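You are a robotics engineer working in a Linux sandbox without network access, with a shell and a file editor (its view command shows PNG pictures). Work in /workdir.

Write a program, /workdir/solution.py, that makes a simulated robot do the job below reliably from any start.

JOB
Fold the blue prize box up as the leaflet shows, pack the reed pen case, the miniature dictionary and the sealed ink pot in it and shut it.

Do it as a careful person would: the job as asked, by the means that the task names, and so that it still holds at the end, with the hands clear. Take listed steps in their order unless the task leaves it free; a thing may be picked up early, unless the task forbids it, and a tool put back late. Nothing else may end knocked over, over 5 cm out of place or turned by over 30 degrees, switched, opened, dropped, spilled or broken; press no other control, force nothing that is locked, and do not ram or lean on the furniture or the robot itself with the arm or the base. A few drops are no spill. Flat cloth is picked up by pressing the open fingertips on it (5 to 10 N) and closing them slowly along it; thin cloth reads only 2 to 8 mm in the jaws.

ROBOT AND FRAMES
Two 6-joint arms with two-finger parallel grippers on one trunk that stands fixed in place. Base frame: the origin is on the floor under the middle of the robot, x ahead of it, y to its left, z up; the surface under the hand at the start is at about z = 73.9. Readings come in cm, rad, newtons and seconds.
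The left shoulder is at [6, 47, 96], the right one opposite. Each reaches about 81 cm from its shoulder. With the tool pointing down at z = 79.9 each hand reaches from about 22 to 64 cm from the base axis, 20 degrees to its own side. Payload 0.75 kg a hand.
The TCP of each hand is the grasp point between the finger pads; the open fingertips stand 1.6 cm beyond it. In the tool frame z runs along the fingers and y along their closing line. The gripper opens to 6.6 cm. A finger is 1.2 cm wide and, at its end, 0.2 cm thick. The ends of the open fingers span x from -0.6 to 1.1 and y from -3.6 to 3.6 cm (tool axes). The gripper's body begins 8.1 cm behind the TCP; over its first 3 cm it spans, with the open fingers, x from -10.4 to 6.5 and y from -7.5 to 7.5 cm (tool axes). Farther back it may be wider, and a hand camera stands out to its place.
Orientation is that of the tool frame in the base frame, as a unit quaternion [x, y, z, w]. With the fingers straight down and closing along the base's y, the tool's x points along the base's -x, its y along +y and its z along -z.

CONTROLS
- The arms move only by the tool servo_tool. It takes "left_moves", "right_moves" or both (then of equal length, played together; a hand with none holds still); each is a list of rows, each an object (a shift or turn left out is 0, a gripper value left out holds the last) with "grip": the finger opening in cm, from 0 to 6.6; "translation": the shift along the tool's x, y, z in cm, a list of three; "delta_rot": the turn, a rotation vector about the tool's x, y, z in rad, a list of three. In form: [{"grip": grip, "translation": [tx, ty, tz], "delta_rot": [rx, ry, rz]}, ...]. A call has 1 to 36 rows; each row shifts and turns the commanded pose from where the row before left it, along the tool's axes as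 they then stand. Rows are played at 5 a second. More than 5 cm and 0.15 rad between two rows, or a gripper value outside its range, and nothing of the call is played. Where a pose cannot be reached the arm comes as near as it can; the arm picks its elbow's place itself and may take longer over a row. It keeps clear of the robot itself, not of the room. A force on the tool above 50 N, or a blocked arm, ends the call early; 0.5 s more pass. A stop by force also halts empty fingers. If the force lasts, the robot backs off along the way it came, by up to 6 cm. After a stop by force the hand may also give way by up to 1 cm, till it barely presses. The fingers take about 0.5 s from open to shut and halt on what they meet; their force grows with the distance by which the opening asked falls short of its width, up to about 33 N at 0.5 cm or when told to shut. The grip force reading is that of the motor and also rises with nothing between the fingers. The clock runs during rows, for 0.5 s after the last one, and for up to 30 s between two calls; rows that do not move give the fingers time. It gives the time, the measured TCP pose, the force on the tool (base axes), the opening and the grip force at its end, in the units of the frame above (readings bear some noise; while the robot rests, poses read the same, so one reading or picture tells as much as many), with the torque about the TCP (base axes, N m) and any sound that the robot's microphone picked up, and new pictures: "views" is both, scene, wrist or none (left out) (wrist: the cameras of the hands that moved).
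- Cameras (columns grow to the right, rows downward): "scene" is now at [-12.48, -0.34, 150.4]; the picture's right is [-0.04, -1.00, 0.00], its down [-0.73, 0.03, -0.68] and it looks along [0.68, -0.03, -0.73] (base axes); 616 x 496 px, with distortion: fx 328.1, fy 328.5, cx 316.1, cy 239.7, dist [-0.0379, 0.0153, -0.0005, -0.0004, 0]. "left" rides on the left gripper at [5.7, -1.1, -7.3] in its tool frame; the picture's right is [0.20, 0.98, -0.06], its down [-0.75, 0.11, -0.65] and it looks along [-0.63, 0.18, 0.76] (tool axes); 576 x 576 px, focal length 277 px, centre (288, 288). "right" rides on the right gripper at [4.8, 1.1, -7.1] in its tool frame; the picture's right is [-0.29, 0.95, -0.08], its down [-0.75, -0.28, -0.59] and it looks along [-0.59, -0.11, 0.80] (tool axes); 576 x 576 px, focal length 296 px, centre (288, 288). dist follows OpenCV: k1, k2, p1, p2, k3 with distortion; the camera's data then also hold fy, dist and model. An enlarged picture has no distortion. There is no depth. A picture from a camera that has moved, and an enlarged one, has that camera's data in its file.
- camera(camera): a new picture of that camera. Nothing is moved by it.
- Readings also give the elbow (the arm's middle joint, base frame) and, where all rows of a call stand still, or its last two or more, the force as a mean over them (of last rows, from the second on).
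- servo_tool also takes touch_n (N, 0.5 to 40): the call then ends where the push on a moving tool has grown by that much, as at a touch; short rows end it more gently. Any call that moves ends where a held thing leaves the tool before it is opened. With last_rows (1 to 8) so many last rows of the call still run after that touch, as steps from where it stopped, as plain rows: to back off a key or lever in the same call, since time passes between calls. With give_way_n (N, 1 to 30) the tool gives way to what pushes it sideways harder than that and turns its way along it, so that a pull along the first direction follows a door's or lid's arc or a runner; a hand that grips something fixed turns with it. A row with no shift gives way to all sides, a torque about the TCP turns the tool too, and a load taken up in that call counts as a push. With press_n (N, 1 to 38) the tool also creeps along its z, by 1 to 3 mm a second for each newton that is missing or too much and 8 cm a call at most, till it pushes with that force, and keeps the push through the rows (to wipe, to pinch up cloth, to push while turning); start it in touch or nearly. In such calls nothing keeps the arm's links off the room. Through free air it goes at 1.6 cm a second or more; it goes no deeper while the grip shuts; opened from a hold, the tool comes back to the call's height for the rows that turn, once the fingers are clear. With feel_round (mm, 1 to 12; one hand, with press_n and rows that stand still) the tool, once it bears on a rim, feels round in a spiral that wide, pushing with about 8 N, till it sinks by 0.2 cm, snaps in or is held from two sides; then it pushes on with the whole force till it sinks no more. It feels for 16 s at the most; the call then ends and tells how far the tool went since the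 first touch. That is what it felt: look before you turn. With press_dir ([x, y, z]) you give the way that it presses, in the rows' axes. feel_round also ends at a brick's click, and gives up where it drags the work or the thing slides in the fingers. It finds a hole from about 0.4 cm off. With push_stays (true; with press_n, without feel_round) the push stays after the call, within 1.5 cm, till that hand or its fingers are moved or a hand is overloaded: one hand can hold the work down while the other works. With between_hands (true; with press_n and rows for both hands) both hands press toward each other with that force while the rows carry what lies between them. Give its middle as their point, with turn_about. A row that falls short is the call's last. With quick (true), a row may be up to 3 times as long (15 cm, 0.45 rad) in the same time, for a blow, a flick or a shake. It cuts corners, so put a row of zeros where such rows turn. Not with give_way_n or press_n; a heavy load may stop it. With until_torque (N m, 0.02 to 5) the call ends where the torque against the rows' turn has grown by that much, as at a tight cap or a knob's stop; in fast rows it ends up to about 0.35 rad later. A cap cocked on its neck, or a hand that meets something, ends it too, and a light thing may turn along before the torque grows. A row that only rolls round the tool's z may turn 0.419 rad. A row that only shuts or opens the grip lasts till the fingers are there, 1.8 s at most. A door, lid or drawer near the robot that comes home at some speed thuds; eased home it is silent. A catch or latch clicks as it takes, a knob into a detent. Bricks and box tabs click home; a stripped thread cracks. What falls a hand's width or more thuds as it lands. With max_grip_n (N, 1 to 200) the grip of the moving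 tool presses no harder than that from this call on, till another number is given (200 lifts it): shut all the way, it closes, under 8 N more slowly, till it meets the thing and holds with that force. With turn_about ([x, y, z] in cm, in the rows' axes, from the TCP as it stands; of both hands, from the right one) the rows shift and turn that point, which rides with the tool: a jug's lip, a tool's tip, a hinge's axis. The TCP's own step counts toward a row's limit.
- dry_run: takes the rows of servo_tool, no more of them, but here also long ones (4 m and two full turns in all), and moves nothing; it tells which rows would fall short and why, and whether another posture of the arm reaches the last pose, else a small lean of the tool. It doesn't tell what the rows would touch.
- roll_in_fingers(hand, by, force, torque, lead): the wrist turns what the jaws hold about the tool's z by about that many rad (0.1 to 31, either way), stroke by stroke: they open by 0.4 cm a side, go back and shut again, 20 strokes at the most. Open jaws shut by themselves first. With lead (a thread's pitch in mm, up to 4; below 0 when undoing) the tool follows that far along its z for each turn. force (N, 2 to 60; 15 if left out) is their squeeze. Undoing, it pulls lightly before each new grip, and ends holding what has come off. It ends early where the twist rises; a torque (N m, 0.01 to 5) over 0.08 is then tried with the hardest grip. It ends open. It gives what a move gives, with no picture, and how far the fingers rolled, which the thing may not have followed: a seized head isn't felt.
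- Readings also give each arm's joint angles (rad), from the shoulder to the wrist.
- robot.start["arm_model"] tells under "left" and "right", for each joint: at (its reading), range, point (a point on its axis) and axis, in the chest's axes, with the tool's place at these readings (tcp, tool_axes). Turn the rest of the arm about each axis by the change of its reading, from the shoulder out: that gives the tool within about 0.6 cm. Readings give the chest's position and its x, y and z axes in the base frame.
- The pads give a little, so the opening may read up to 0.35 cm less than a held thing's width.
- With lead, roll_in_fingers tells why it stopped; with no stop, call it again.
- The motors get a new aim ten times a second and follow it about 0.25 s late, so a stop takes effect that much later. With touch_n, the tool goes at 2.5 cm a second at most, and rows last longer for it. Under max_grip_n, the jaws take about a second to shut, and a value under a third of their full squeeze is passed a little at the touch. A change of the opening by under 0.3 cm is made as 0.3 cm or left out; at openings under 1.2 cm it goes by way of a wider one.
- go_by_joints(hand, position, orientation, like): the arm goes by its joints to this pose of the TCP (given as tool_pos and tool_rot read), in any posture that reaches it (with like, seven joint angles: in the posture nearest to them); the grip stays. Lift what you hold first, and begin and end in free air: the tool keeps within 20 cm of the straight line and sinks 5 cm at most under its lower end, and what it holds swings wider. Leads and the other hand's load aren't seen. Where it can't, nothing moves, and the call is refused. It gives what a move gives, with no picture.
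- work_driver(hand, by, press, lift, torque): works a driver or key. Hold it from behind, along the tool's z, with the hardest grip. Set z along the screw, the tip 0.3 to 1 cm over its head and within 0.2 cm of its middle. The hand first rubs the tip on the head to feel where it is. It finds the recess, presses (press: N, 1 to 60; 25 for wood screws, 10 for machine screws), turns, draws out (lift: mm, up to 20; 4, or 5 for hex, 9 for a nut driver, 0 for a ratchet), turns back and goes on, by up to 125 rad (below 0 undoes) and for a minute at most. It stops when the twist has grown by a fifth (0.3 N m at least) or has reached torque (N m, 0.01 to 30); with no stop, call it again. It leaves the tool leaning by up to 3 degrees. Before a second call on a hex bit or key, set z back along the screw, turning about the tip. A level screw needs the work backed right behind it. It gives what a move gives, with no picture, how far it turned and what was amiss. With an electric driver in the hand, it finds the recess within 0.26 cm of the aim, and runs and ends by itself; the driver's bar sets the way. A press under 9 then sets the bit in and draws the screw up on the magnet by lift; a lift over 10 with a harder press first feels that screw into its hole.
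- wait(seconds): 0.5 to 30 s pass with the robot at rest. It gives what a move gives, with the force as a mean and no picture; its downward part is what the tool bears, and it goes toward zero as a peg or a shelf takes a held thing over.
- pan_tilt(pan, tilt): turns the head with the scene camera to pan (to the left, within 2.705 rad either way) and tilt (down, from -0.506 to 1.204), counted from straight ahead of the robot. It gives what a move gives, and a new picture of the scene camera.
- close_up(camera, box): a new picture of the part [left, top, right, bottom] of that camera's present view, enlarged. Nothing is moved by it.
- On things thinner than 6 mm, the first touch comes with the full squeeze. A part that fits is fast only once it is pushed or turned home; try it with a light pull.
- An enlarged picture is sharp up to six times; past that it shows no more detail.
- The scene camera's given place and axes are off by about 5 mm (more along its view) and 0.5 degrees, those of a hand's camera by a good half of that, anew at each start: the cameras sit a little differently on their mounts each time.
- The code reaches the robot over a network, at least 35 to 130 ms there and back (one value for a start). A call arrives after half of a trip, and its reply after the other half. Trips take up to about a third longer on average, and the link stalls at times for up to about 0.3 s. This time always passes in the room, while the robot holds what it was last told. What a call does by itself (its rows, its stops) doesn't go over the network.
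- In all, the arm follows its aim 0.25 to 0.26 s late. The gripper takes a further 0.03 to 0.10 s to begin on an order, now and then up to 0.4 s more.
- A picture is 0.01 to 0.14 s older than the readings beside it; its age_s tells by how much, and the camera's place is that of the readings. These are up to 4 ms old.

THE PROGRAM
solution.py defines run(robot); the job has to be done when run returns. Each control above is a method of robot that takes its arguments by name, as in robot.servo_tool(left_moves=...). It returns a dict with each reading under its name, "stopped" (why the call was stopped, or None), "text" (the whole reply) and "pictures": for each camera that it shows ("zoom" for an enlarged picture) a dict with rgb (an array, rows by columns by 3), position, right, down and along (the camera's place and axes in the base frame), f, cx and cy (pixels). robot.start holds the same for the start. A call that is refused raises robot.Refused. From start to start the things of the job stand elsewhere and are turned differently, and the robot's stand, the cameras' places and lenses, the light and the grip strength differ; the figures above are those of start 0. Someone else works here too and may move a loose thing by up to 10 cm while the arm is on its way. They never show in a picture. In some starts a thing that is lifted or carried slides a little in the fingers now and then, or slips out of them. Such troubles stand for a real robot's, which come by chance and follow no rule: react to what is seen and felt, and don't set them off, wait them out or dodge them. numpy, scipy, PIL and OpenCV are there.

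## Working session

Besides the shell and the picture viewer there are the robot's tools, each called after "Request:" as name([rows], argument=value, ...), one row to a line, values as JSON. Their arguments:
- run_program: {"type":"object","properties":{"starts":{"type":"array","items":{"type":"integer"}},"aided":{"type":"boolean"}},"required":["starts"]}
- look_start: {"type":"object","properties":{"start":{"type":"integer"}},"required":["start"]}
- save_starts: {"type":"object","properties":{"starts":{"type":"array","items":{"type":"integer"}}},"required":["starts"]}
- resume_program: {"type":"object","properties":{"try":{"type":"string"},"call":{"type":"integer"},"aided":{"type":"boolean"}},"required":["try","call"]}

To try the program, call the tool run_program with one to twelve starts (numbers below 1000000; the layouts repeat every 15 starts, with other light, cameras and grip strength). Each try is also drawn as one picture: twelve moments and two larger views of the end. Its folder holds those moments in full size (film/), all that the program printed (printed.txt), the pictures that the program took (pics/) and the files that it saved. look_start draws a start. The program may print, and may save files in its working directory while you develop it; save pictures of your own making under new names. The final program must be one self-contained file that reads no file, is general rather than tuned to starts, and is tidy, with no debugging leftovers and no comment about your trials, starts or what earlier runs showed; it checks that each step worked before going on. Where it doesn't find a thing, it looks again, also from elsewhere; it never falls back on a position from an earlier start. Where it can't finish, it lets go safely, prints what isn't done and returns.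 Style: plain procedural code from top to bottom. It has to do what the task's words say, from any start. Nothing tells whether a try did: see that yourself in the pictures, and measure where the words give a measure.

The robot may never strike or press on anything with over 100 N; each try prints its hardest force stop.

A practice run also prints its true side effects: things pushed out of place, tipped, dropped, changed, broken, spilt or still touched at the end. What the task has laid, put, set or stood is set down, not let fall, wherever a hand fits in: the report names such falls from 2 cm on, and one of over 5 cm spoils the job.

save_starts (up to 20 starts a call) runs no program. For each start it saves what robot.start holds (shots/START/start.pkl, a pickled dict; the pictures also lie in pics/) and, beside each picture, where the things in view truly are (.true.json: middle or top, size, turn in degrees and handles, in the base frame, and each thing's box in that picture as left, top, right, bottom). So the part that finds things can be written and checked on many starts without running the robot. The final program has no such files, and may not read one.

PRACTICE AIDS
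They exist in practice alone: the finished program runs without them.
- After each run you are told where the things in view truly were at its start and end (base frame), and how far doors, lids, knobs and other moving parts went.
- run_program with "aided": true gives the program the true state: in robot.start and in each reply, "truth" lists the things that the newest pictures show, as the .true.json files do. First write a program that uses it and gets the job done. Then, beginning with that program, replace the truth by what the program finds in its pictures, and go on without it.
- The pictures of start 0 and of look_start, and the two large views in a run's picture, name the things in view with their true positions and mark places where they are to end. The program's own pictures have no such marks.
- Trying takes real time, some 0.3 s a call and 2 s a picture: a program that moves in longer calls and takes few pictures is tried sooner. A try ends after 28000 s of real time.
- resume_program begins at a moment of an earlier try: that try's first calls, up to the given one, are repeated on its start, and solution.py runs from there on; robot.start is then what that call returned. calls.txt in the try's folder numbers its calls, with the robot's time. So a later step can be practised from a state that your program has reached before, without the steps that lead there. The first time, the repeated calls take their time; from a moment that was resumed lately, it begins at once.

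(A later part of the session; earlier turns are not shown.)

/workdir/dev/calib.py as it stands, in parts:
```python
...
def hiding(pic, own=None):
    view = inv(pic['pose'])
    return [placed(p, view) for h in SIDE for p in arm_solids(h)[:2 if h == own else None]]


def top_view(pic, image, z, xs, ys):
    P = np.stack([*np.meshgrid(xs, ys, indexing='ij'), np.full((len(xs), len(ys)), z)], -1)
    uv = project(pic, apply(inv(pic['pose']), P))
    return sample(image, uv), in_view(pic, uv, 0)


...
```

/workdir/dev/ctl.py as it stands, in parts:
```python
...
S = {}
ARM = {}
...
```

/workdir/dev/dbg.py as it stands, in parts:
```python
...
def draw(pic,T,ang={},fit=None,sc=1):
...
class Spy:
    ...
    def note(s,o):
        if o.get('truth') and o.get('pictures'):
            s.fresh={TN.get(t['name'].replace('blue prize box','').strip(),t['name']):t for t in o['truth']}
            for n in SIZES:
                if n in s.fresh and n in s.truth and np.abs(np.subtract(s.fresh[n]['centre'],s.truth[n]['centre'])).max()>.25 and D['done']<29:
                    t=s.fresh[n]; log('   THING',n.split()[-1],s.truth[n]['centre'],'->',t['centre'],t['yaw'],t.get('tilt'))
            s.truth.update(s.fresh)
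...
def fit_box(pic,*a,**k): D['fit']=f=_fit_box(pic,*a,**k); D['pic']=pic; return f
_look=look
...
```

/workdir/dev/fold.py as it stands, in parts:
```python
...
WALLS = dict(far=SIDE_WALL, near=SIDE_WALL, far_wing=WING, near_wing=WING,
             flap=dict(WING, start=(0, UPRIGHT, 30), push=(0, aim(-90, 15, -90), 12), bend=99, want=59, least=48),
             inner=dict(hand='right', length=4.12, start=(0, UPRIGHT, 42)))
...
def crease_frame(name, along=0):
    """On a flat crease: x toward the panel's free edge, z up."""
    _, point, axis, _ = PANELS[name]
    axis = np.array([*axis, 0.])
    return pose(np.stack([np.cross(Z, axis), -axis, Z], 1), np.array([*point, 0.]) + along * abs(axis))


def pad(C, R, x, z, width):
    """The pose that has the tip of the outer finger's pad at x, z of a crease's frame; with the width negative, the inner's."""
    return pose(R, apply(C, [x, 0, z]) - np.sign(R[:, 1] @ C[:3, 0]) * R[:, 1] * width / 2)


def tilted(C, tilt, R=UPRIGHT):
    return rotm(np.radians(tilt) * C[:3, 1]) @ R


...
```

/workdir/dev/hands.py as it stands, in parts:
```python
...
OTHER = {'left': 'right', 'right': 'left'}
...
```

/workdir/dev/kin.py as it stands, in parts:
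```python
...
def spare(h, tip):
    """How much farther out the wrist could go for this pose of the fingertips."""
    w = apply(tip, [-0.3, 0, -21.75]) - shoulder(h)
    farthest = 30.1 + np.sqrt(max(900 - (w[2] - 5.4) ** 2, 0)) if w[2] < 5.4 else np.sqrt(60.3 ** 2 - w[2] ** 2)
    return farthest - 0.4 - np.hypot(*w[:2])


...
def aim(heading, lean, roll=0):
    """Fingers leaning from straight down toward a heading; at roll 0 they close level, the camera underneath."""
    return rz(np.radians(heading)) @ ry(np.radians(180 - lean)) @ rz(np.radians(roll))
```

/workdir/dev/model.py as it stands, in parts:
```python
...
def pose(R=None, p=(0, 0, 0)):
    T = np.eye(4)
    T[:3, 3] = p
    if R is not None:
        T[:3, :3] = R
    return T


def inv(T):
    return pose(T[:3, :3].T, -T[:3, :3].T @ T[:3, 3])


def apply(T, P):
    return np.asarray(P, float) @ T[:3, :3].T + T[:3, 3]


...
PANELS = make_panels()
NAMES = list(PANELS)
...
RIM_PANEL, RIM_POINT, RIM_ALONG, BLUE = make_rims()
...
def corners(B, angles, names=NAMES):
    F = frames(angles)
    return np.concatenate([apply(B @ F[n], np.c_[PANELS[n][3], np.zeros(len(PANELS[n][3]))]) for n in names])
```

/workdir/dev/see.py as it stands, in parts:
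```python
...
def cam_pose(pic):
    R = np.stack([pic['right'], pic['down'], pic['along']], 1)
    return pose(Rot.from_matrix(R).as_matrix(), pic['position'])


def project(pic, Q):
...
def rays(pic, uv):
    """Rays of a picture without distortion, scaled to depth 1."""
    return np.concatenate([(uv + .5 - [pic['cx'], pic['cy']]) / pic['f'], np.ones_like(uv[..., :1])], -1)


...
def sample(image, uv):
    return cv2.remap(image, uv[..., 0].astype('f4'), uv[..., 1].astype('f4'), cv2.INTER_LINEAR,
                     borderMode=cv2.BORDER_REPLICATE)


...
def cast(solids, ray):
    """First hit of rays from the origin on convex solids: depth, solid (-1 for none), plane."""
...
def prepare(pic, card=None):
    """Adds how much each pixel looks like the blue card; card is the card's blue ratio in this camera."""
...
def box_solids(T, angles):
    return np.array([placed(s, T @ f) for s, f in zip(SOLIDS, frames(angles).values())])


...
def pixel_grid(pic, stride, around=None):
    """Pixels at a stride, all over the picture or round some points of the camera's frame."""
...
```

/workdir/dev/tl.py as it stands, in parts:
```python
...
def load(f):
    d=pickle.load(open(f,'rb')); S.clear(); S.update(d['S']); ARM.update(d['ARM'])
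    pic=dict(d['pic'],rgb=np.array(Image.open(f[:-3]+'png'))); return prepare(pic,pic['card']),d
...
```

```bash
cd /workdir && cat dev/things.py && cat runs/057_start19/log.txt | tail -80; ls runs/057_start19 runs/051_start0 start0/pics
```

```text
from calib import *
# ---------------------------------------------------------------- finding the things
# A thing is a block: its pose has x along its length and the origin in the middle of its underside.

PEN, BOOK, POT = 'reed pen case', 'miniature dictionary', 'sealed ink pot'
SIZES = {PEN: (13.8, 2.8, 2.2), BOOK: (7.9, 5.1, 2.6), POT: (3.55, 3.55, 2.0)}
BLOCK = np.array(ring(-0.5, 0.5, -0.5, 0.5, 0) + ring(-0.5, 0.5, -0.5, 0.5, 1))


def block(thing):
    return apply(thing['pose'], BLOCK * thing['size'])


def distance(a, b):
    return np.linalg.norm(a['pose'][:2, 3] - b['pose'][:2, 3])


def covered(pic, own, height):
    """The pixels behind the arms, or behind card that stands higher than this."""
    uv, view = pixel_grid(pic, 4), inv(pic['pose'])
    ray = rays(pic, uv).reshape(-1, 3)
    depth, panel, _ = cast(box_solids(view @ S['box'], S['angles']), ray)
    high = (panel >= 0) & (apply(pic['pose'], ray * depth[:, None])[:, 2] > height)
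    mask = (high | (cast(np.array(hiding(pic, own)), ray)[1] >= 0)).reshape(uv.shape[:2])
    return cv2.resize(cv2.dilate(mask.astype('u1'), np.ones((3, 3))), pic['rgb'].shape[1::-1]) > 0


def colour_masks(pic, hidden, table=None):
    """Where the picture has each thing's colour, judged against the table's tones."""
    log = np.log(pic['soft'] + 8)
    tones = np.stack([log[..., 0], log[..., 0] - log[..., 1], log[..., 2] - log[..., 1]], -1)
    if table is None:
        x, y, _ = on_level(pic, pixel_grid(pic, 1), S['box'][2, 3]).transpose(2, 0, 1)
        bare = ~hidden & (pic['blue'] < 0.3) & (abs(x - 46) < 17) & (abs(y) < 55)
        table = np.median(tones[bare if bare.any() else ~bare], 0)
    pic['table'] = table
    light, red, blue = (tones - table).transpose(2, 0, 1)
    masks = {PEN: red > 0.35, BOOK: (red < -0.3) & (tones[..., 1] < -0.22) & (tones[..., 2] < -0.05)}
    other = ~masks[PEN] & ~masks[BOOK] & (pic['blue'] < 0.6)
    masks[POT] = other & ((light < -0.85) | (light < -0.3) & (blue - red > 0.4))
    masks['table'] = other & (light > -0.85) & (blue - red < 0.2)
    return {name: mask & ~hidden for name, mask in masks.items()}


def outside(points, polygon):
    """How far each point lies outside the convex hull of a polygon."""
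    a = polygon[cv2.convexHull(polygon.astype('f4'), returnPoints=False)[:, 0]]
    e = unit(np.roll(a, -1, 0) - a)
    return ((points[:, None] - a) * np.c_[e[:, 1], -e[:, 0]]).sum(2).max(1)


def patches(pic, mask, hidden, distance):
    """For each solid patch: its hull, and points of the hull that nothing cuts off."""
    scale = pic['f'] / distance
    thin, wide = (np.ones((max(2, int(scale * cm)),) * 2) for cm in (0.09, 0.4))
    mask = binary_opening(mask, thin).astype('u1')
    _, labels, stats, _ = cv2.connectedComponentsWithStats(cv2.dilate(mask, wide))
    cut = cv2.dilate(hidden.astype('u1'), np.ones((7, 7)), borderValue=1)
    for i in 1 + np.flatnonzero(stats[1:, 4] > 2 * scale ** 2):
        pixels = cv2.findNonZero(mask * (labels == i))
        patch = cv2.convexHull(pixels)[:, 0]
        rim = cv2.findNonZero(cv2.polylines(0 * mask, [patch], True, 1) * (labels == i) * (1 - cut))
        if rim is not None and len(rim) > 20 and len(pixels) > 0.25 * cv2.contourArea(patch):
            yield patch, rim[np.linspace(0, len(rim) - 1, 80).astype(int), 0]


def fit_block(pic, patch, rim, T, size, loose):
    """Fits a block's pose and size (loose: their nine spreads) to a patch's outline."""
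    view = inv(pic['pose'])
    unit_px = 0.12 * pic['f'] / (view @ T)[2, 3]

    def unpack(x):
        return T @ nudge(x * loose), size + (x * loose)[6:]

    def misfit(x):
        N, extent = unpack(x)
        far = outside(np.r_[rim, patch], project(pic, apply(view @ N, BLOCK * extent))) / unit_px
        return np.r_[far[:len(rim)], np.maximum(far[len(rim):], 0), 2 * x]

    result = least_squares(misfit, np.zeros(9), loss='soft_l1', f_scale=2, max_nfev=20, ftol=1e-3)
    return result.cost, *unpack(result.x)


def sightings(pic, name, own=None):
    """What looks like the thing lying on the table or in the box, the best first."""
    size, z = np.array(SIZES[name]), S['box'][2, 3] - HALF
    hidden = covered(pic, own, z + size[2])
    masks, found = colour_masks(pic, hidden), []
    ground = (masks['table'] | hidden | (pic['blue'] > 0.5)).astype('f4')
    for patch, rim in patches(pic, masks[name], hidden, 1.2 * (pic['pose'][2, 3] - z)):
        flat = on_level(pic, patch.astype(float), z + 0.6 * size[2])[:, :2].astype('f4')
        middle, _, turn = cv2.minAreaRect(flat)
        packed = (abs(apply(inv(S['box']), [*middle, z])[:2]) < [8.6, 6.6]).all()
        alone = sample(ground, rim[None] + unit(rim - patch.mean(0)) * np.ptp(patch, axis=0).min() * 0.3).mean()
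        if 24 < middle[0] < 76 and abs(middle[1]) < 60 and 0.3 < cv2.contourArea(flat) / size[0] / size[1] < 3 and (packed or alone > 0.65):
            cost, T, extent = min((fit_block(pic, patch, rim, pose(rz(np.radians(turn + extra)), [*middle, z + 2 * HALF * packed]),
                                             size, np.r_[4, 4, 0.1, 0, 0, 1, size * 0.06]) for extra in (0, 45, 90)), key=lambda fit: fit[0])
            found.append(dict(pose=T, size=extent, cost=cost + 100 * (1 - alone) * (not packed)))
    return sorted(found, key=lambda thing: thing['cost'])


def confirm(name, guesses):
    """Keeps the best sighting that a close picture of one of these places shows."""
    found = []
    for i, guess in enumerate(guesses):
        if all(distance(guess, other) > 5 for other in guesses[:i]):
            found += [t for t in sightings(scene_picture([guess['pose'][:3, 3]]), name) if t['cost'] < 75 and distance(t, guess) < 4]
    if found:
        S['things'][name] = min(found, key=lambda thing: thing['cost'])
    return bool(found)


def side_picture(h):
    return scene_picture([[x, y * SIDE[h], S['box'][2, 3]] for x in (24, 75) for y in (-12, 58)])


def find_things(*names):
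    """Looks for things where they last were, then all over the table, then with the hands elsewhere and their cameras."""
    missing = list(names)
    for place in RESTS:
        rest(place=place)
        missing = [name for name in missing if name not in S['things'] or not confirm(name, [S['things'][name]])]
        if missing:
            pics = [(side_picture(h), None) for h in SIDE] + [(hand_picture(h), h) for h in SIDE if place != RESTS[0]]
            missing = [name for name in missing if not confirm(name, [t for pic, own in pics for t in sightings(pic, name, own)[:3]])]
        if not missing:
            return True
    return False


   #103 left goal [ 0.  17.5  8. ] at [-0.16 17.72  8.37] push [0. 0. 0.] F [-5.7, 5.8, 2.4] w 0.0 19.2
   #103 right goal [ 0.  -1.5  8. ] at [-0.12 -1.59  8.07] push [0. 0. 0.] F [-5.2, -4.9, 1.4] w 0.0 21.5
   look #104 d0.0 s0.88 (41.9 -9.2 3.4)   
   #105 left goal [ 0.  17.5  1.5] at [-0.18 17.38  1.57] push [0. 0. 0.] F [3.1, -0.7, 2.2] w 0.0 18.6
   #105 right goal [ 0.  -1.5  1.5] at [ 0.13 -1.37  1.69] push [0. 0. 0.] F [2.0, 1.1, 2.4] w 0.0 22.0
   look #106 d0.0 s0.86 (41.9 -9.2 3.4)   
   #107 left goal [-2.36 17.83  0.25] at [-2.76 18.18  0.2 ] push [ 0.  0. -9.] F [6.8, -5.2, -0.5] w 0.0 18.7
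   #107 right goal [-3.47 -1.14  0.25] at [-3.28 -1.39  0.12] push [ 0.  0. -9.] F [6.2, 3.0, 1.4] w 0.0 20.8
   #108 left goal [-1.95 17.49  0.25] at [-2.46 17.84  0.13] push [ 0.  0. -9.] F [-8.8, 11.1, 14.2] w 0.0 18.4
   #108 right goal [-3.67 -0.88  0.25] at [-3.35 -1.51  0.11] push [ 0.  0. -9.] F [4.9, 0.8, 2.0] w 0.0 21.0
   #109 left goal [-2.36 17.83  2.  ] at [-2.44 17.7   2.42] push [0. 0. 0.] F [5.3, -5.5, -4.5] w 0.0 18.8
   #109 right goal [-3.47 -1.14  2.  ] at [-3.4  -1.44  1.84] push [0. 0. 0.] F [0.6, 1.5, -3.6] w 0.0 21.2
   #110 left goal [-3. 28. 11.] at [-3.15 27.86 11.37] push [0. 0. 0.] F [5.4, -3.9, -3.0] w 0.0 18.8
   #110 right goal [ -3. -20.  11.] at [ -2.67 -19.64  11.33] push [0. 0. 0.] F [4.9, 2.4, -2.5] w 0.0 21.3
   look #111 d0.7 s0.88 (39.1 -9.3 0.7)   
-- far 34 13 spare 2.3
   look #113 d0.0 s0.87 (39.1 -9.3 0.8)   
   look #118 d0.0 s0.87 (39.1 -9.3 0.8)   
press tilt 4.9 lean -0.0 x 1.63 z -0.03 F 9 37 M 0.86 w 5.46 g 0
   sq tilt 2.8 lean -0.2 x 1.32 z -0.09 F 10 20 M -0.50 w 5.58 g 12
  roll tilt -0.7 lean -0.3 x 1.04 z 0.09 F 11 19 M -0.75 w 5.50 g 13 4.6 [39.1, -9.6]
  roll tilt -6.2 lean -0.6 x 0.76 z 0.36 F 5 21 M -0.55 w 5.38 g 13 11.1 [38.9, -9.8]
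  roll tilt -11.6 lean -1.4 x 0.64 z 0.65 F 9 22 M -0.80 w 5.34 g 12 18.5 [38.8, -9.8]
  roll tilt -18.1 lean -1.5 x 0.44 z 0.93 F 9 21 M -0.63 w 5.26 g 12 26.6 [38.7, -9.9]
  roll tilt -24.7 lean -1.4 x 0.45 z 1.10 F 8 18 M -0.30 w 4.56 g 7 30.1 [38.5, -10.0]
  roll tilt -30.2 lean -1.7 x -0.06 z 0.88 F -2 25 M -0.33 w 2.92 g 0 11.9 [38.6, -10.0]
   look #139 d1.2 s0.84 (38.2 -9.8 -1.9) far=12  
-- near 32 13 spare 19.7
   look #141 d0.0 s0.95 (38.2 -9.8 -1.8)   
   look #146 d0.0 s0.93 (38.2 -9.7 -1.8)   
   CHECK 148 {'right slab': -0.5}
press tilt 5.8 lean 1.2 x 1.26 z -0.27 F -4 28 M -0.82 w 5.69 g 2
   sq tilt 4.8 lean 1.2 x 1.19 z -0.21 F 5 35 M -0.81 w 5.38 g 12
  roll tilt 1.0 lean 1.0 x 1.24 z -0.04 F 3 27 M -0.91 w 5.38 g 12 5.0 [38.8, -10.1]
  roll tilt -5.4 lean 0.7 x 1.20 z 0.28 F 6 30 M -0.96 w 5.34 g 11 13.4 [38.8, -10.1]
  roll tilt -11.7 lean 0.6 x 1.12 z 0.58 F 8 31 M -0.87 w 5.30 g 12 21.3 [38.8, -10.1]
  roll tilt -17.8 lean 0.1 x 0.87 z 0.85 F 8 32 M -0.63 w 5.23 g 14 29.2 [39.0, -10.0]
  roll tilt -23.5 lean -0.4 x 0.57 z 1.10 F 10 34 M -0.68 w 5.15 g 11 36.5 [39.3, -9.8]
  roll tilt -29.5 lean -1.0 x 0.20 z 1.33 F 12 36 M -0.50 w 4.95 g 12 43.3 [39.6, -9.5]
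   look #165 d1.4 s0.84 (39.4 -9.2 -2.5) near=43  EST near 18/43?
-- far_wing 30 13 spare -1.0
   look #167 d0.0 s0.85 (39.4 -9.2 -2.5)   
   CHECK 168 {'left reach': -0.4}
   look #173 d0.0 s0.85 (39.4 -9.2 -2.5)   
press tilt 5.1 lean 0.2 x 0.98 z -0.02 F 13 28 M 0.51 w 4.25 g 0
   sq tilt 3.2 lean 0.1 x 0.98 z -0.02 F 4 19 M -0.46 w 4.02 g 13
  roll tilt -0.5 lean 0.2 x 0.95 z 0.13 F 13 16 M -0.51 w 4.02 g 13 4.8 [39.6, -9.5]
  roll tilt -5.7 lean 0.8 x 0.66 z 0.34 F 11 17 M -0.51 w 3.98 g 11 10.9 [39.5, -9.4]
  roll tilt -11.0 lean 0.6 x 0.33 z 0.53 F 11 17 M -0.54 w 3.94 g 13 17.0 [39.2, -9.2]
  roll tilt -16.7 lean 1.2 x 0.18 z 0.72 F 9 17 M -0.48 w 3.90 g 12 23.8 [39.2, -9.2]
  roll tilt -22.7 lean 1.3 x 0.04 z 0.83 F 7 14 M -0.20 w 3.28 g 6 25.6 [39.0, -9.1]
   look #192 d1.1 s0.88 (38.4 -8.9 -0.5) far_wing=9  
-- flap 22 10 spare 15.4
   look #194 d0.0 s0.86 (38.4 -8.9 -0.5)   
   look #197 d0.0 s0.84 (38.4 -8.9 -0.5)   
press tilt 5.5 lean 0.3 x 1.39 z 0.03 F -7 20 M 0.35 w 4.17 g 0
   sq tilt 2.8 lean 0.3 x 1.35 z 0.00 F 3 21 M -0.24 w 4.17 g 8
  roll tilt -0.7 lean 0.1 x 1.37 z 0.13 F 6 21 M -0.52 w 4.17 g 8 4.7 [38.8, -9.2]
  roll tilt -6.4 lean 0.0 x 1.35 z 0.34 F 9 23 M -0.58 w 4.13 g 8 11.8 [38.8, -9.2]
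  roll tilt -12.1 lean -0.3 x 1.14 z 0.55 F 9 24 M -0.56 w 4.10 g 8 18.7 [38.9, -9.4]
  roll tilt -17.3 lean -0.5 x 0.90 z 0.75 F 9 25 M -0.43 w 4.06 g 8 25.1 [39.1, -9.5]
  roll tilt -22.9 lean -0.6 x 0.70 z 0.91 F 11 26 M -0.44 w 3.98 g 8 31.7 [39.1, -9.7]
  roll tilt -28.1 lean -1.0 x 0.42 z 1.09 F 10 26 M -0.25 w 3.94 g 8 38.0 [39.3, -9.8]
   look #218 d1.0 s0.84 (38.9 -9.8 -1.0) flap=14 near=18  
runs/051_start0:
calls.txt
ck_29_536.pkl
film
film.png
log.txt
pics
printed.txt
s_483_look.pkl
s_484_look.pkl
s_486_look.pkl
s_491_look.pkl
s_503_look.pkl
s_511_look.pkl
s_536_look.pkl
solution.py

runs/057_start19:
calls.txt
film
film.png
log.txt
pics
printed.txt
solution.py

start0/pics:
000_left.json
000_left.png
000_right.json
000_right.png
000_scene.json
000_scene.png
```

View /workdir/start0/pics/000_scene.png

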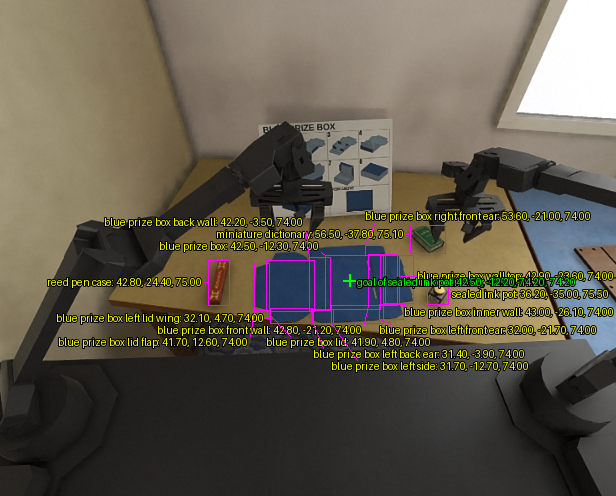

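```bash
cd /workdir/dev && cat > t.py <<'E'
from steps import *
import pickle,json,glob
ims=[]
for n in range(15):
    st=pickle.load(open(f'../shots/{n}/start.pkl','rb')); pic=st['pictures']['scene']; pic['pose']=cam_pose(pic)
    tr=json.load(open(glob.glob(f'../shots/{n}/pics/*scene*.true.json')[0]))
    tr=tr if isinstance(tr,list) else list(tr.values())[0]
    z=[t for t in tr if t['name']=='blue prize box'][0]['centre'][2]-.15
    xs,ys=np.arange(70,15,-.25),np.arange(45,-50,-.25)
    im=top_view(pic,pic['rgb'],z,xs,ys)[0].copy()
    for name in NAMES:
        P=np.array(PANELS[name][3])+[39.5,-7]
        cv2.polylines(im,[np.round(np.c_[(45-P[:,1])*4,(70-P[:,0])*4]).astype('i4')],True,(255,255,0),1)
    cv2.putText(im,str(n),(5,20),0,.7,(255,0,0),2); ims.append(im)
cv2.imwrite('/tmp/t.png',np.vstack([np.hstack(ims[i:i+3]) for i in range(0,15,3)])[...,::-1])
for x,y in ((39.5,-9),(39.5,-7),(39,-7),(39.5,-5.5),(38.5,-7)):
    B=pose(None,(x,y,74))
    o=[]
    for name in ('far','far_wing'):
        w=WALLS[name]; C=crease_frame(name,w['start'][0]); o.append(spare(w['hand'],B@pad(C,tilted(C,6,w['start'][1]),w['length']-6.1,0,-6)))
        C=crease_frame(name,w['push'][0]); o.append(spare(w['hand'],B@pad(C,tilted(C,5,w['push'][1]),w['length']+.7,0.4,6.6)))
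        o.append(spare(OTHER[w['hand']],B@pose(w['hold'][1],(0,w['hold'][0],.3))))
    o.append(spare('left',B@pose(aim(-90,32,180),(9,10.3,1))))
    print(x,y,np.round(o,1))
E
python3 t.py
```

```text
Traceback (most recent call last):
  File "/workdir/dev/t.py", line 8, in <module>
    z=[t for t in tr if t['name']=='blue prize box'][0]['centre'][2]-.15
                  ^^
TypeError: 'float' object is not iterable
```

View /tmp/t.png

```text
The path /tmp/t.png does not exist. Please provide a valid path.
```

```bash
cd /workdir/dev && sed -i 's/tr=tr if isinstance(tr,list) else list(tr.values())\[0\]/tr=[v for v in tr.values() if isinstance(v,list)][0]/' t.py && python3 t.py
```

```text
39.5 -9 [2.  5.6 6.9 1.1 5.7 7.1 4.2]
39.5 -7 [0.8 4.5 8.4 2.4 6.8 5.6 5.4]
39 -7 [1.2 4.9 8.8 2.8 7.2 5.9 5.8]
39.5 -5.5 [-0.2  3.7  9.6  3.3  7.6  4.4  6.3]
38.5 -7 [1.6 5.4 9.1 3.2 7.7 6.2 6.2]
```

View /tmp/t.png

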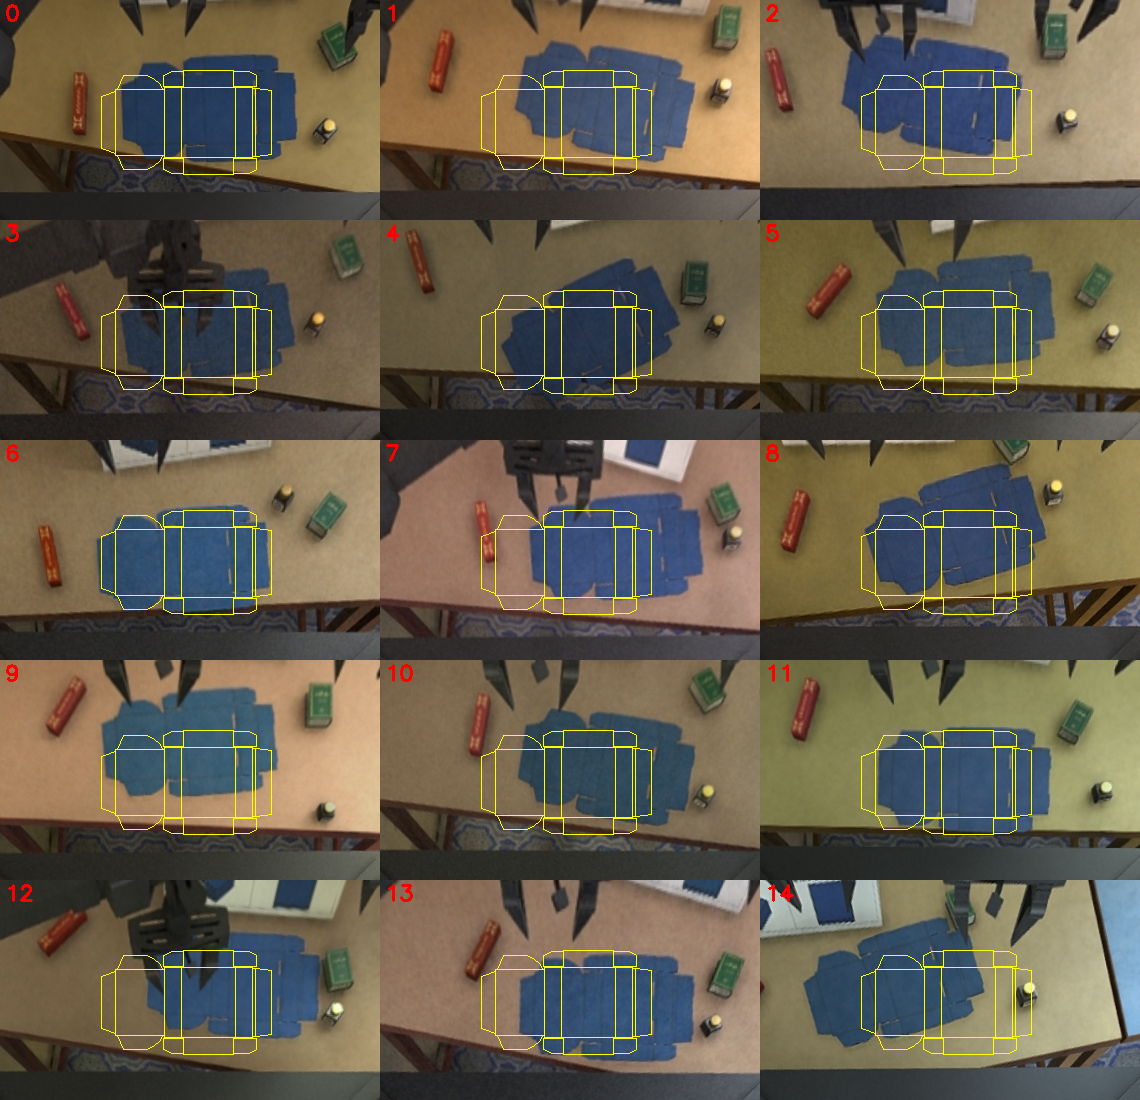

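```bash
cd /workdir/dev && cat > tv.py <<'E'
import sys,pickle,glob,time
from dbg import *
def load(f):
    d=pickle.load(open(f,'rb')); pic=d['pic']; pic['rgb']=cv2.imdecode(d['png'],1); prepare(pic,pic['card'])
    S.clear(); S.update(d['S']); ARM.update(d['ARM']); return d,pic
if __name__=='__main__':
    ims=[]
    for f in sorted(glob.glob('../runs/%s*/s_*_look.pkl'%sys.argv[1])):
        d,pic=load(f); m=S['moved']
        if not m: continue
        tr={k:(d['truth'][k]['now'],k in d['fresh']) for k in m}
        if any(abs(S['angles'][k]-v)>7 and fr for k,(v,fr) in tr.items()):
            print(f[8:],' '.join('%s %.0f/%.0f%s'%(k,S['angles'][k],v,'?'*(not fr)) for k,(v,fr) in tr.items()))
            ims.append(cv2.resize(draw(pic,inv(pic['pose'])@S['box'],S['angles']),(560,400),interpolation=cv2.INTER_AREA))
    ims=ims[:6]; ims+=[0*ims[0]]*(len(ims)%2)
    cv2.imwrite('/tmp/t.png',np.vstack([np.hstack(ims[i:i+2]) for i in range(0,len(ims),2)])[...,::-1])
E
python3 tv.py 053
```

```text
053_start16/s_198_look.pkl far 91/91 far_fe -34/-69? far_be -10/-33
053_start17/s_287_look.pkl front 89/89 top 40/85 inner 83/94
053_start18/s_157_look.pkl near 56/82 near_fe -5/-10? near_be -1/-1
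053_start29/s_190_look.pkl near 56/91 near_fe -21/-60? near_be -25/-31
053_start29/s_200_look.pkl near 56/92 near_fe -3/-60? near_be -27/-33
053_start29/s_210_look.pkl near 56/93 near_fe 4/-52? near_be -29/-35
```

View /tmp/t.png

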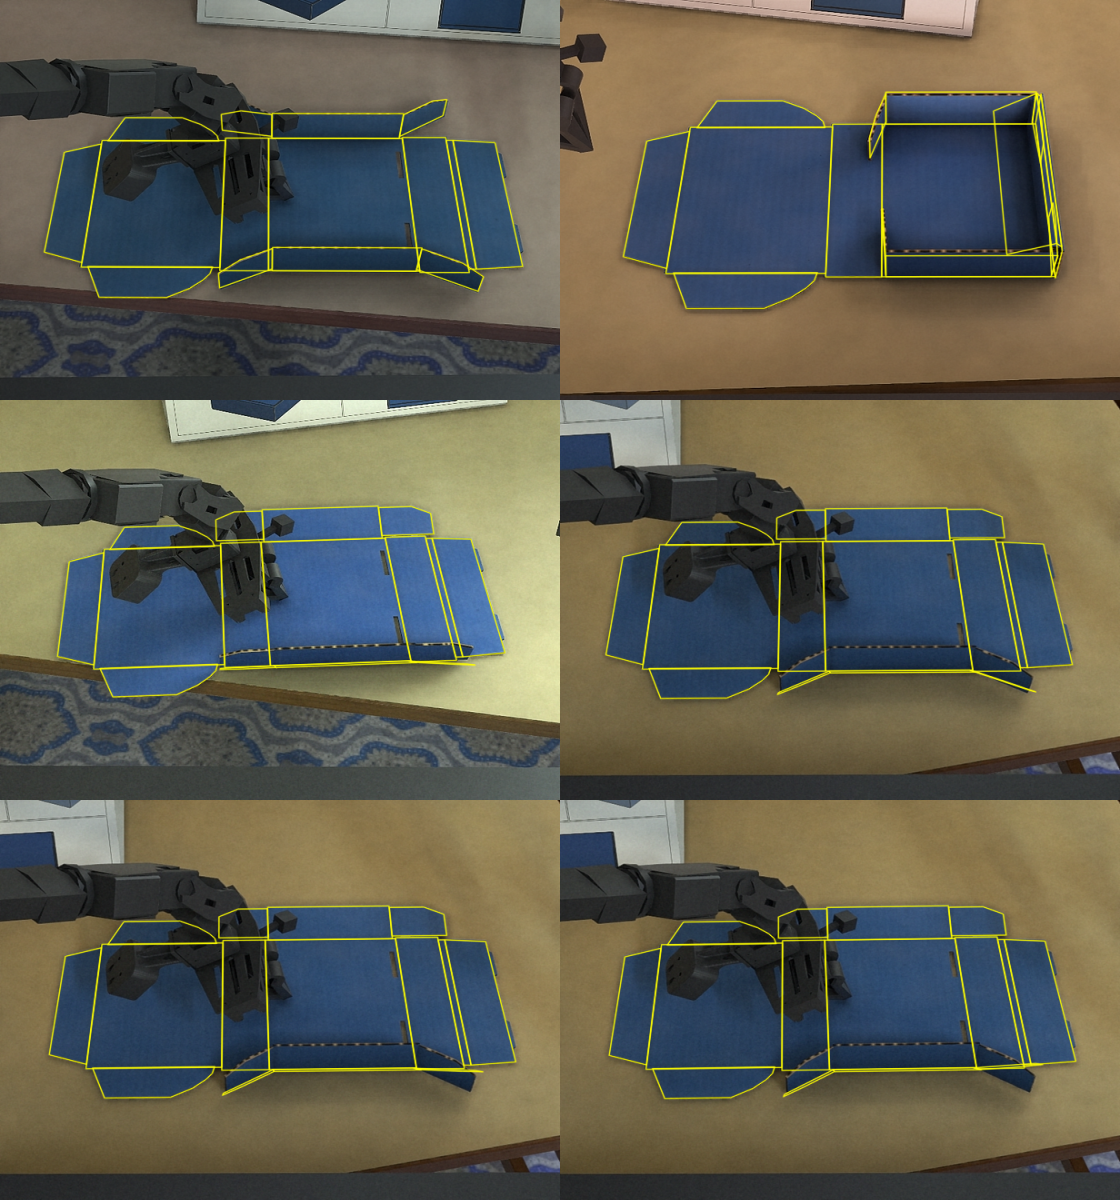

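```bash
cd /workdir/dev && cat > t.py <<'E'
from tv import *
rows=[]
for f in ('053_start16/s_198','053_start18/s_157','053_start29/s_190','053_start17/s_287'):
    d,pic=load('../runs/%s_look.pkl'%f); T=inv(pic['pose'])@S['box']
    u,v=project(pic,apply(T,[-8.65,-4,2])).astype(int); sc=pic['f']/T[2,3]; print(pic['rgb'].shape,sc)
    k=cv2.getStructuringElement(cv2.MORPH_ELLIPSE,(int(.8*sc)|1,)*2)
    op=cv2.morphologyEx(pic['blue'].astype('f4'),cv2.MORPH_OPEN,k)
    g=lambda m:np.repeat((m*255).astype('u1')[...,None],3,2)
    rows.append(np.hstack([im[v-60:v+60,u-190:u+190] for im in (pic['rgb'],g(pic['blue']),g(op))]))
cv2.imwrite('/tmp/t.png',np.vstack(rows)[...,::-1])
E
python3 t.py
```

```text
(500, 616, 3) 11.726456664495627
(500, 616, 3) 10.947636270212945
(500, 616, 3) 11.43755058279468
(500, 616, 3) 13.468585730525072Traceback (most recent call last):
  File "/workdir/dev/t.py", line 10, in <module>
    cv2.imwrite('/tmp/t.png',np.vstack(rows)[...,::-1])
                             ~~~~~~~~~^^^^^^
    return _nx.concatenate(arrs, 0, dtype=dtype, casting=casting)
           ~~~~~~~~~~~~~~~^^^^^^^^^^^^^^^^^^^^^^^^^^^^^^^^^^^^^^^
ValueError: all the input array dimensions except for the concatenation axis must match exactly, but along dimension 1, the array at index 0 has size 1128 and the array at index 1 has size 1140
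```

View /tmp/t.png

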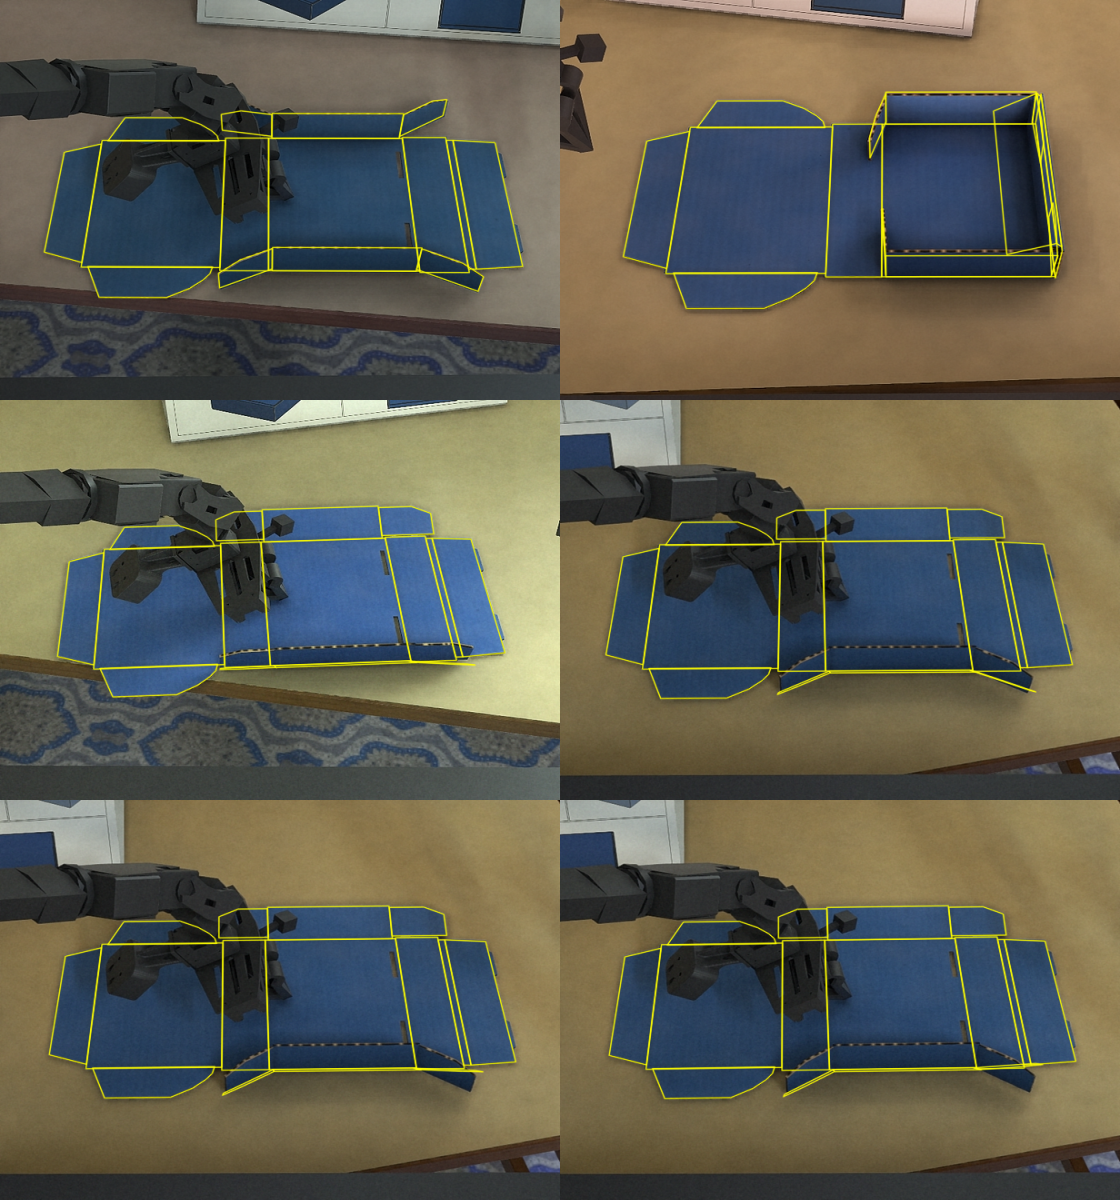

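```bash
cd /workdir/dev && sed -i 's/im\[v-60:v+60,u-190:u+190\]/im[v-45:v+45,u-200:u+150]/' t.py && python3 t.py >/dev/null && echo ok
```

```text
Traceback (most recent call last):
  File "/workdir/dev/t.py", line 10, in <module>
    cv2.imwrite('/tmp/t.png',np.vstack(rows)[...,::-1])
                             ~~~~~~~~~^^^^^^
ValueError: all the input array dimensions except for the concatenation axis must match exactly, but along dimension 1, the array at index 0 has size 1050 and the array at index 3 has size 924
```

```bash
cd /workdir/dev && sed -i 's/u-200:u+150/250:600/' t.py && python3 t.py >/dev/null && echo ok
```

```text
ok
```

View /tmp/t.png

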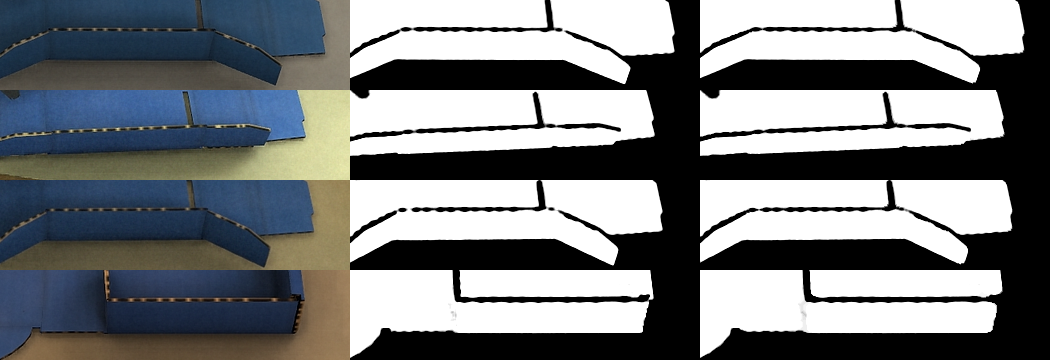

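```bash
cd /workdir/dev && cat > t.py <<'E'
from tv import *
rows=[]
for f,e in (('053_start18/s_157',(-10,-10)),('053_start18/s_157',(-5,-1)),('053_start29/s_190',(-10,-10)),('053_start29/s_190',(-30,-31))):
    d,pic=load('../runs/%s_look.pkl'%f); T=inv(pic['pose'])@S['box']; hidden=hiding(pic)
    A=dict(S['angles'],near=86,near_fe=e[0],near_be=e[1])
    T=fit_box(pic,T,A,[2,2,.01,.001,.001,.1],hidden=hidden,reaches=(12,7,4,2))['T']
    for stride in (2.5,1):
        uv=pixel_grid(pic,stride,np.concatenate([corners(T,dict(A,near=a),['near','near_fe','near_be']) for a in (0,50,110)]))
        ray,blue=rays(pic,uv).reshape(-1,3),sample(pic['blue'],uv).ravel()-.6; sc=[]
        for a in range(50,97,2):
            _,s,p=cast(box_solids(T,dict(A,near=a)),ray); sc.append(blue@((s>=0)&BLUE[s,p])*stride**2)
        print(np.round(np.array(sc)-max(sc)).astype(int))
    r=[]
    for a in (56,d['truth']['near']['now']):
        _,s,p=cast(box_solids(T,dict(A,near=a)),ray); m=((s>=0)&BLUE[s,p]).reshape(uv.shape[:2]); b=sample(pic['blue'],uv)
        r.append(cv2.resize((np.dstack([m,b,b])*255).astype('u1'),(600,170),interpolation=0))
    rows.append(np.hstack(r))
cv2.imwrite('/tmp/t.png',np.vstack(rows)[...,::-1])
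E
python3 t.py
```

```text
[-809 -528 -235    0  -63 -302 -448 -566 -638 -691 -742 -753 -726 -708 -632 -332  -84 -160 -336 -388 -364 -354 -366 -379]
[-806 -521 -233    0  -59 -303 -447 -559 -644 -695 -725 -735 -728 -710 -614 -318  -78 -146 -315 -365 -367 -370 -368 -374]
[-1138  -866  -557  -315  -363  -673  -820  -891  -882  -856  -850  -857  -827  -808  -653  -294     0  -152  -458  -569  -596  -609  -610  -618]
[-1155  -865  -570  -321  -378  -697  -841  -884  -889  -881  -870  -857  -844  -817  -654  -272     0  -154  -458  -594  -628  -639  -634  -619]
[-475 -349 -198    0 -203 -400 -302 -359 -446 -423 -344 -358 -470 -466 -380 -411 -522 -431 -396 -296 -173  -97 -257 -450]
[-470 -287 -122    0 -100 -301 -326 -309 -314 -320 -325 -343 -358 -369 -385 -396 -396 -394 -398 -299 -103  -71 -261 -422]
[-1625 -1385 -1145  -903 -1063 -1317 -1338 -1431 -1502 -1416 -1282 -1213 -1230 -1157  -990  -975  -977  -843  -703  -329     0   -11  -305  -617]
[-1682 -1384 -1119  -959 -1077 -1323 -1418 -1455 -1444 -1397 -1335 -1261 -1187 -1120 -1061 -1001  -939  -869  -755  -402     0   -17  -394  -668]
```

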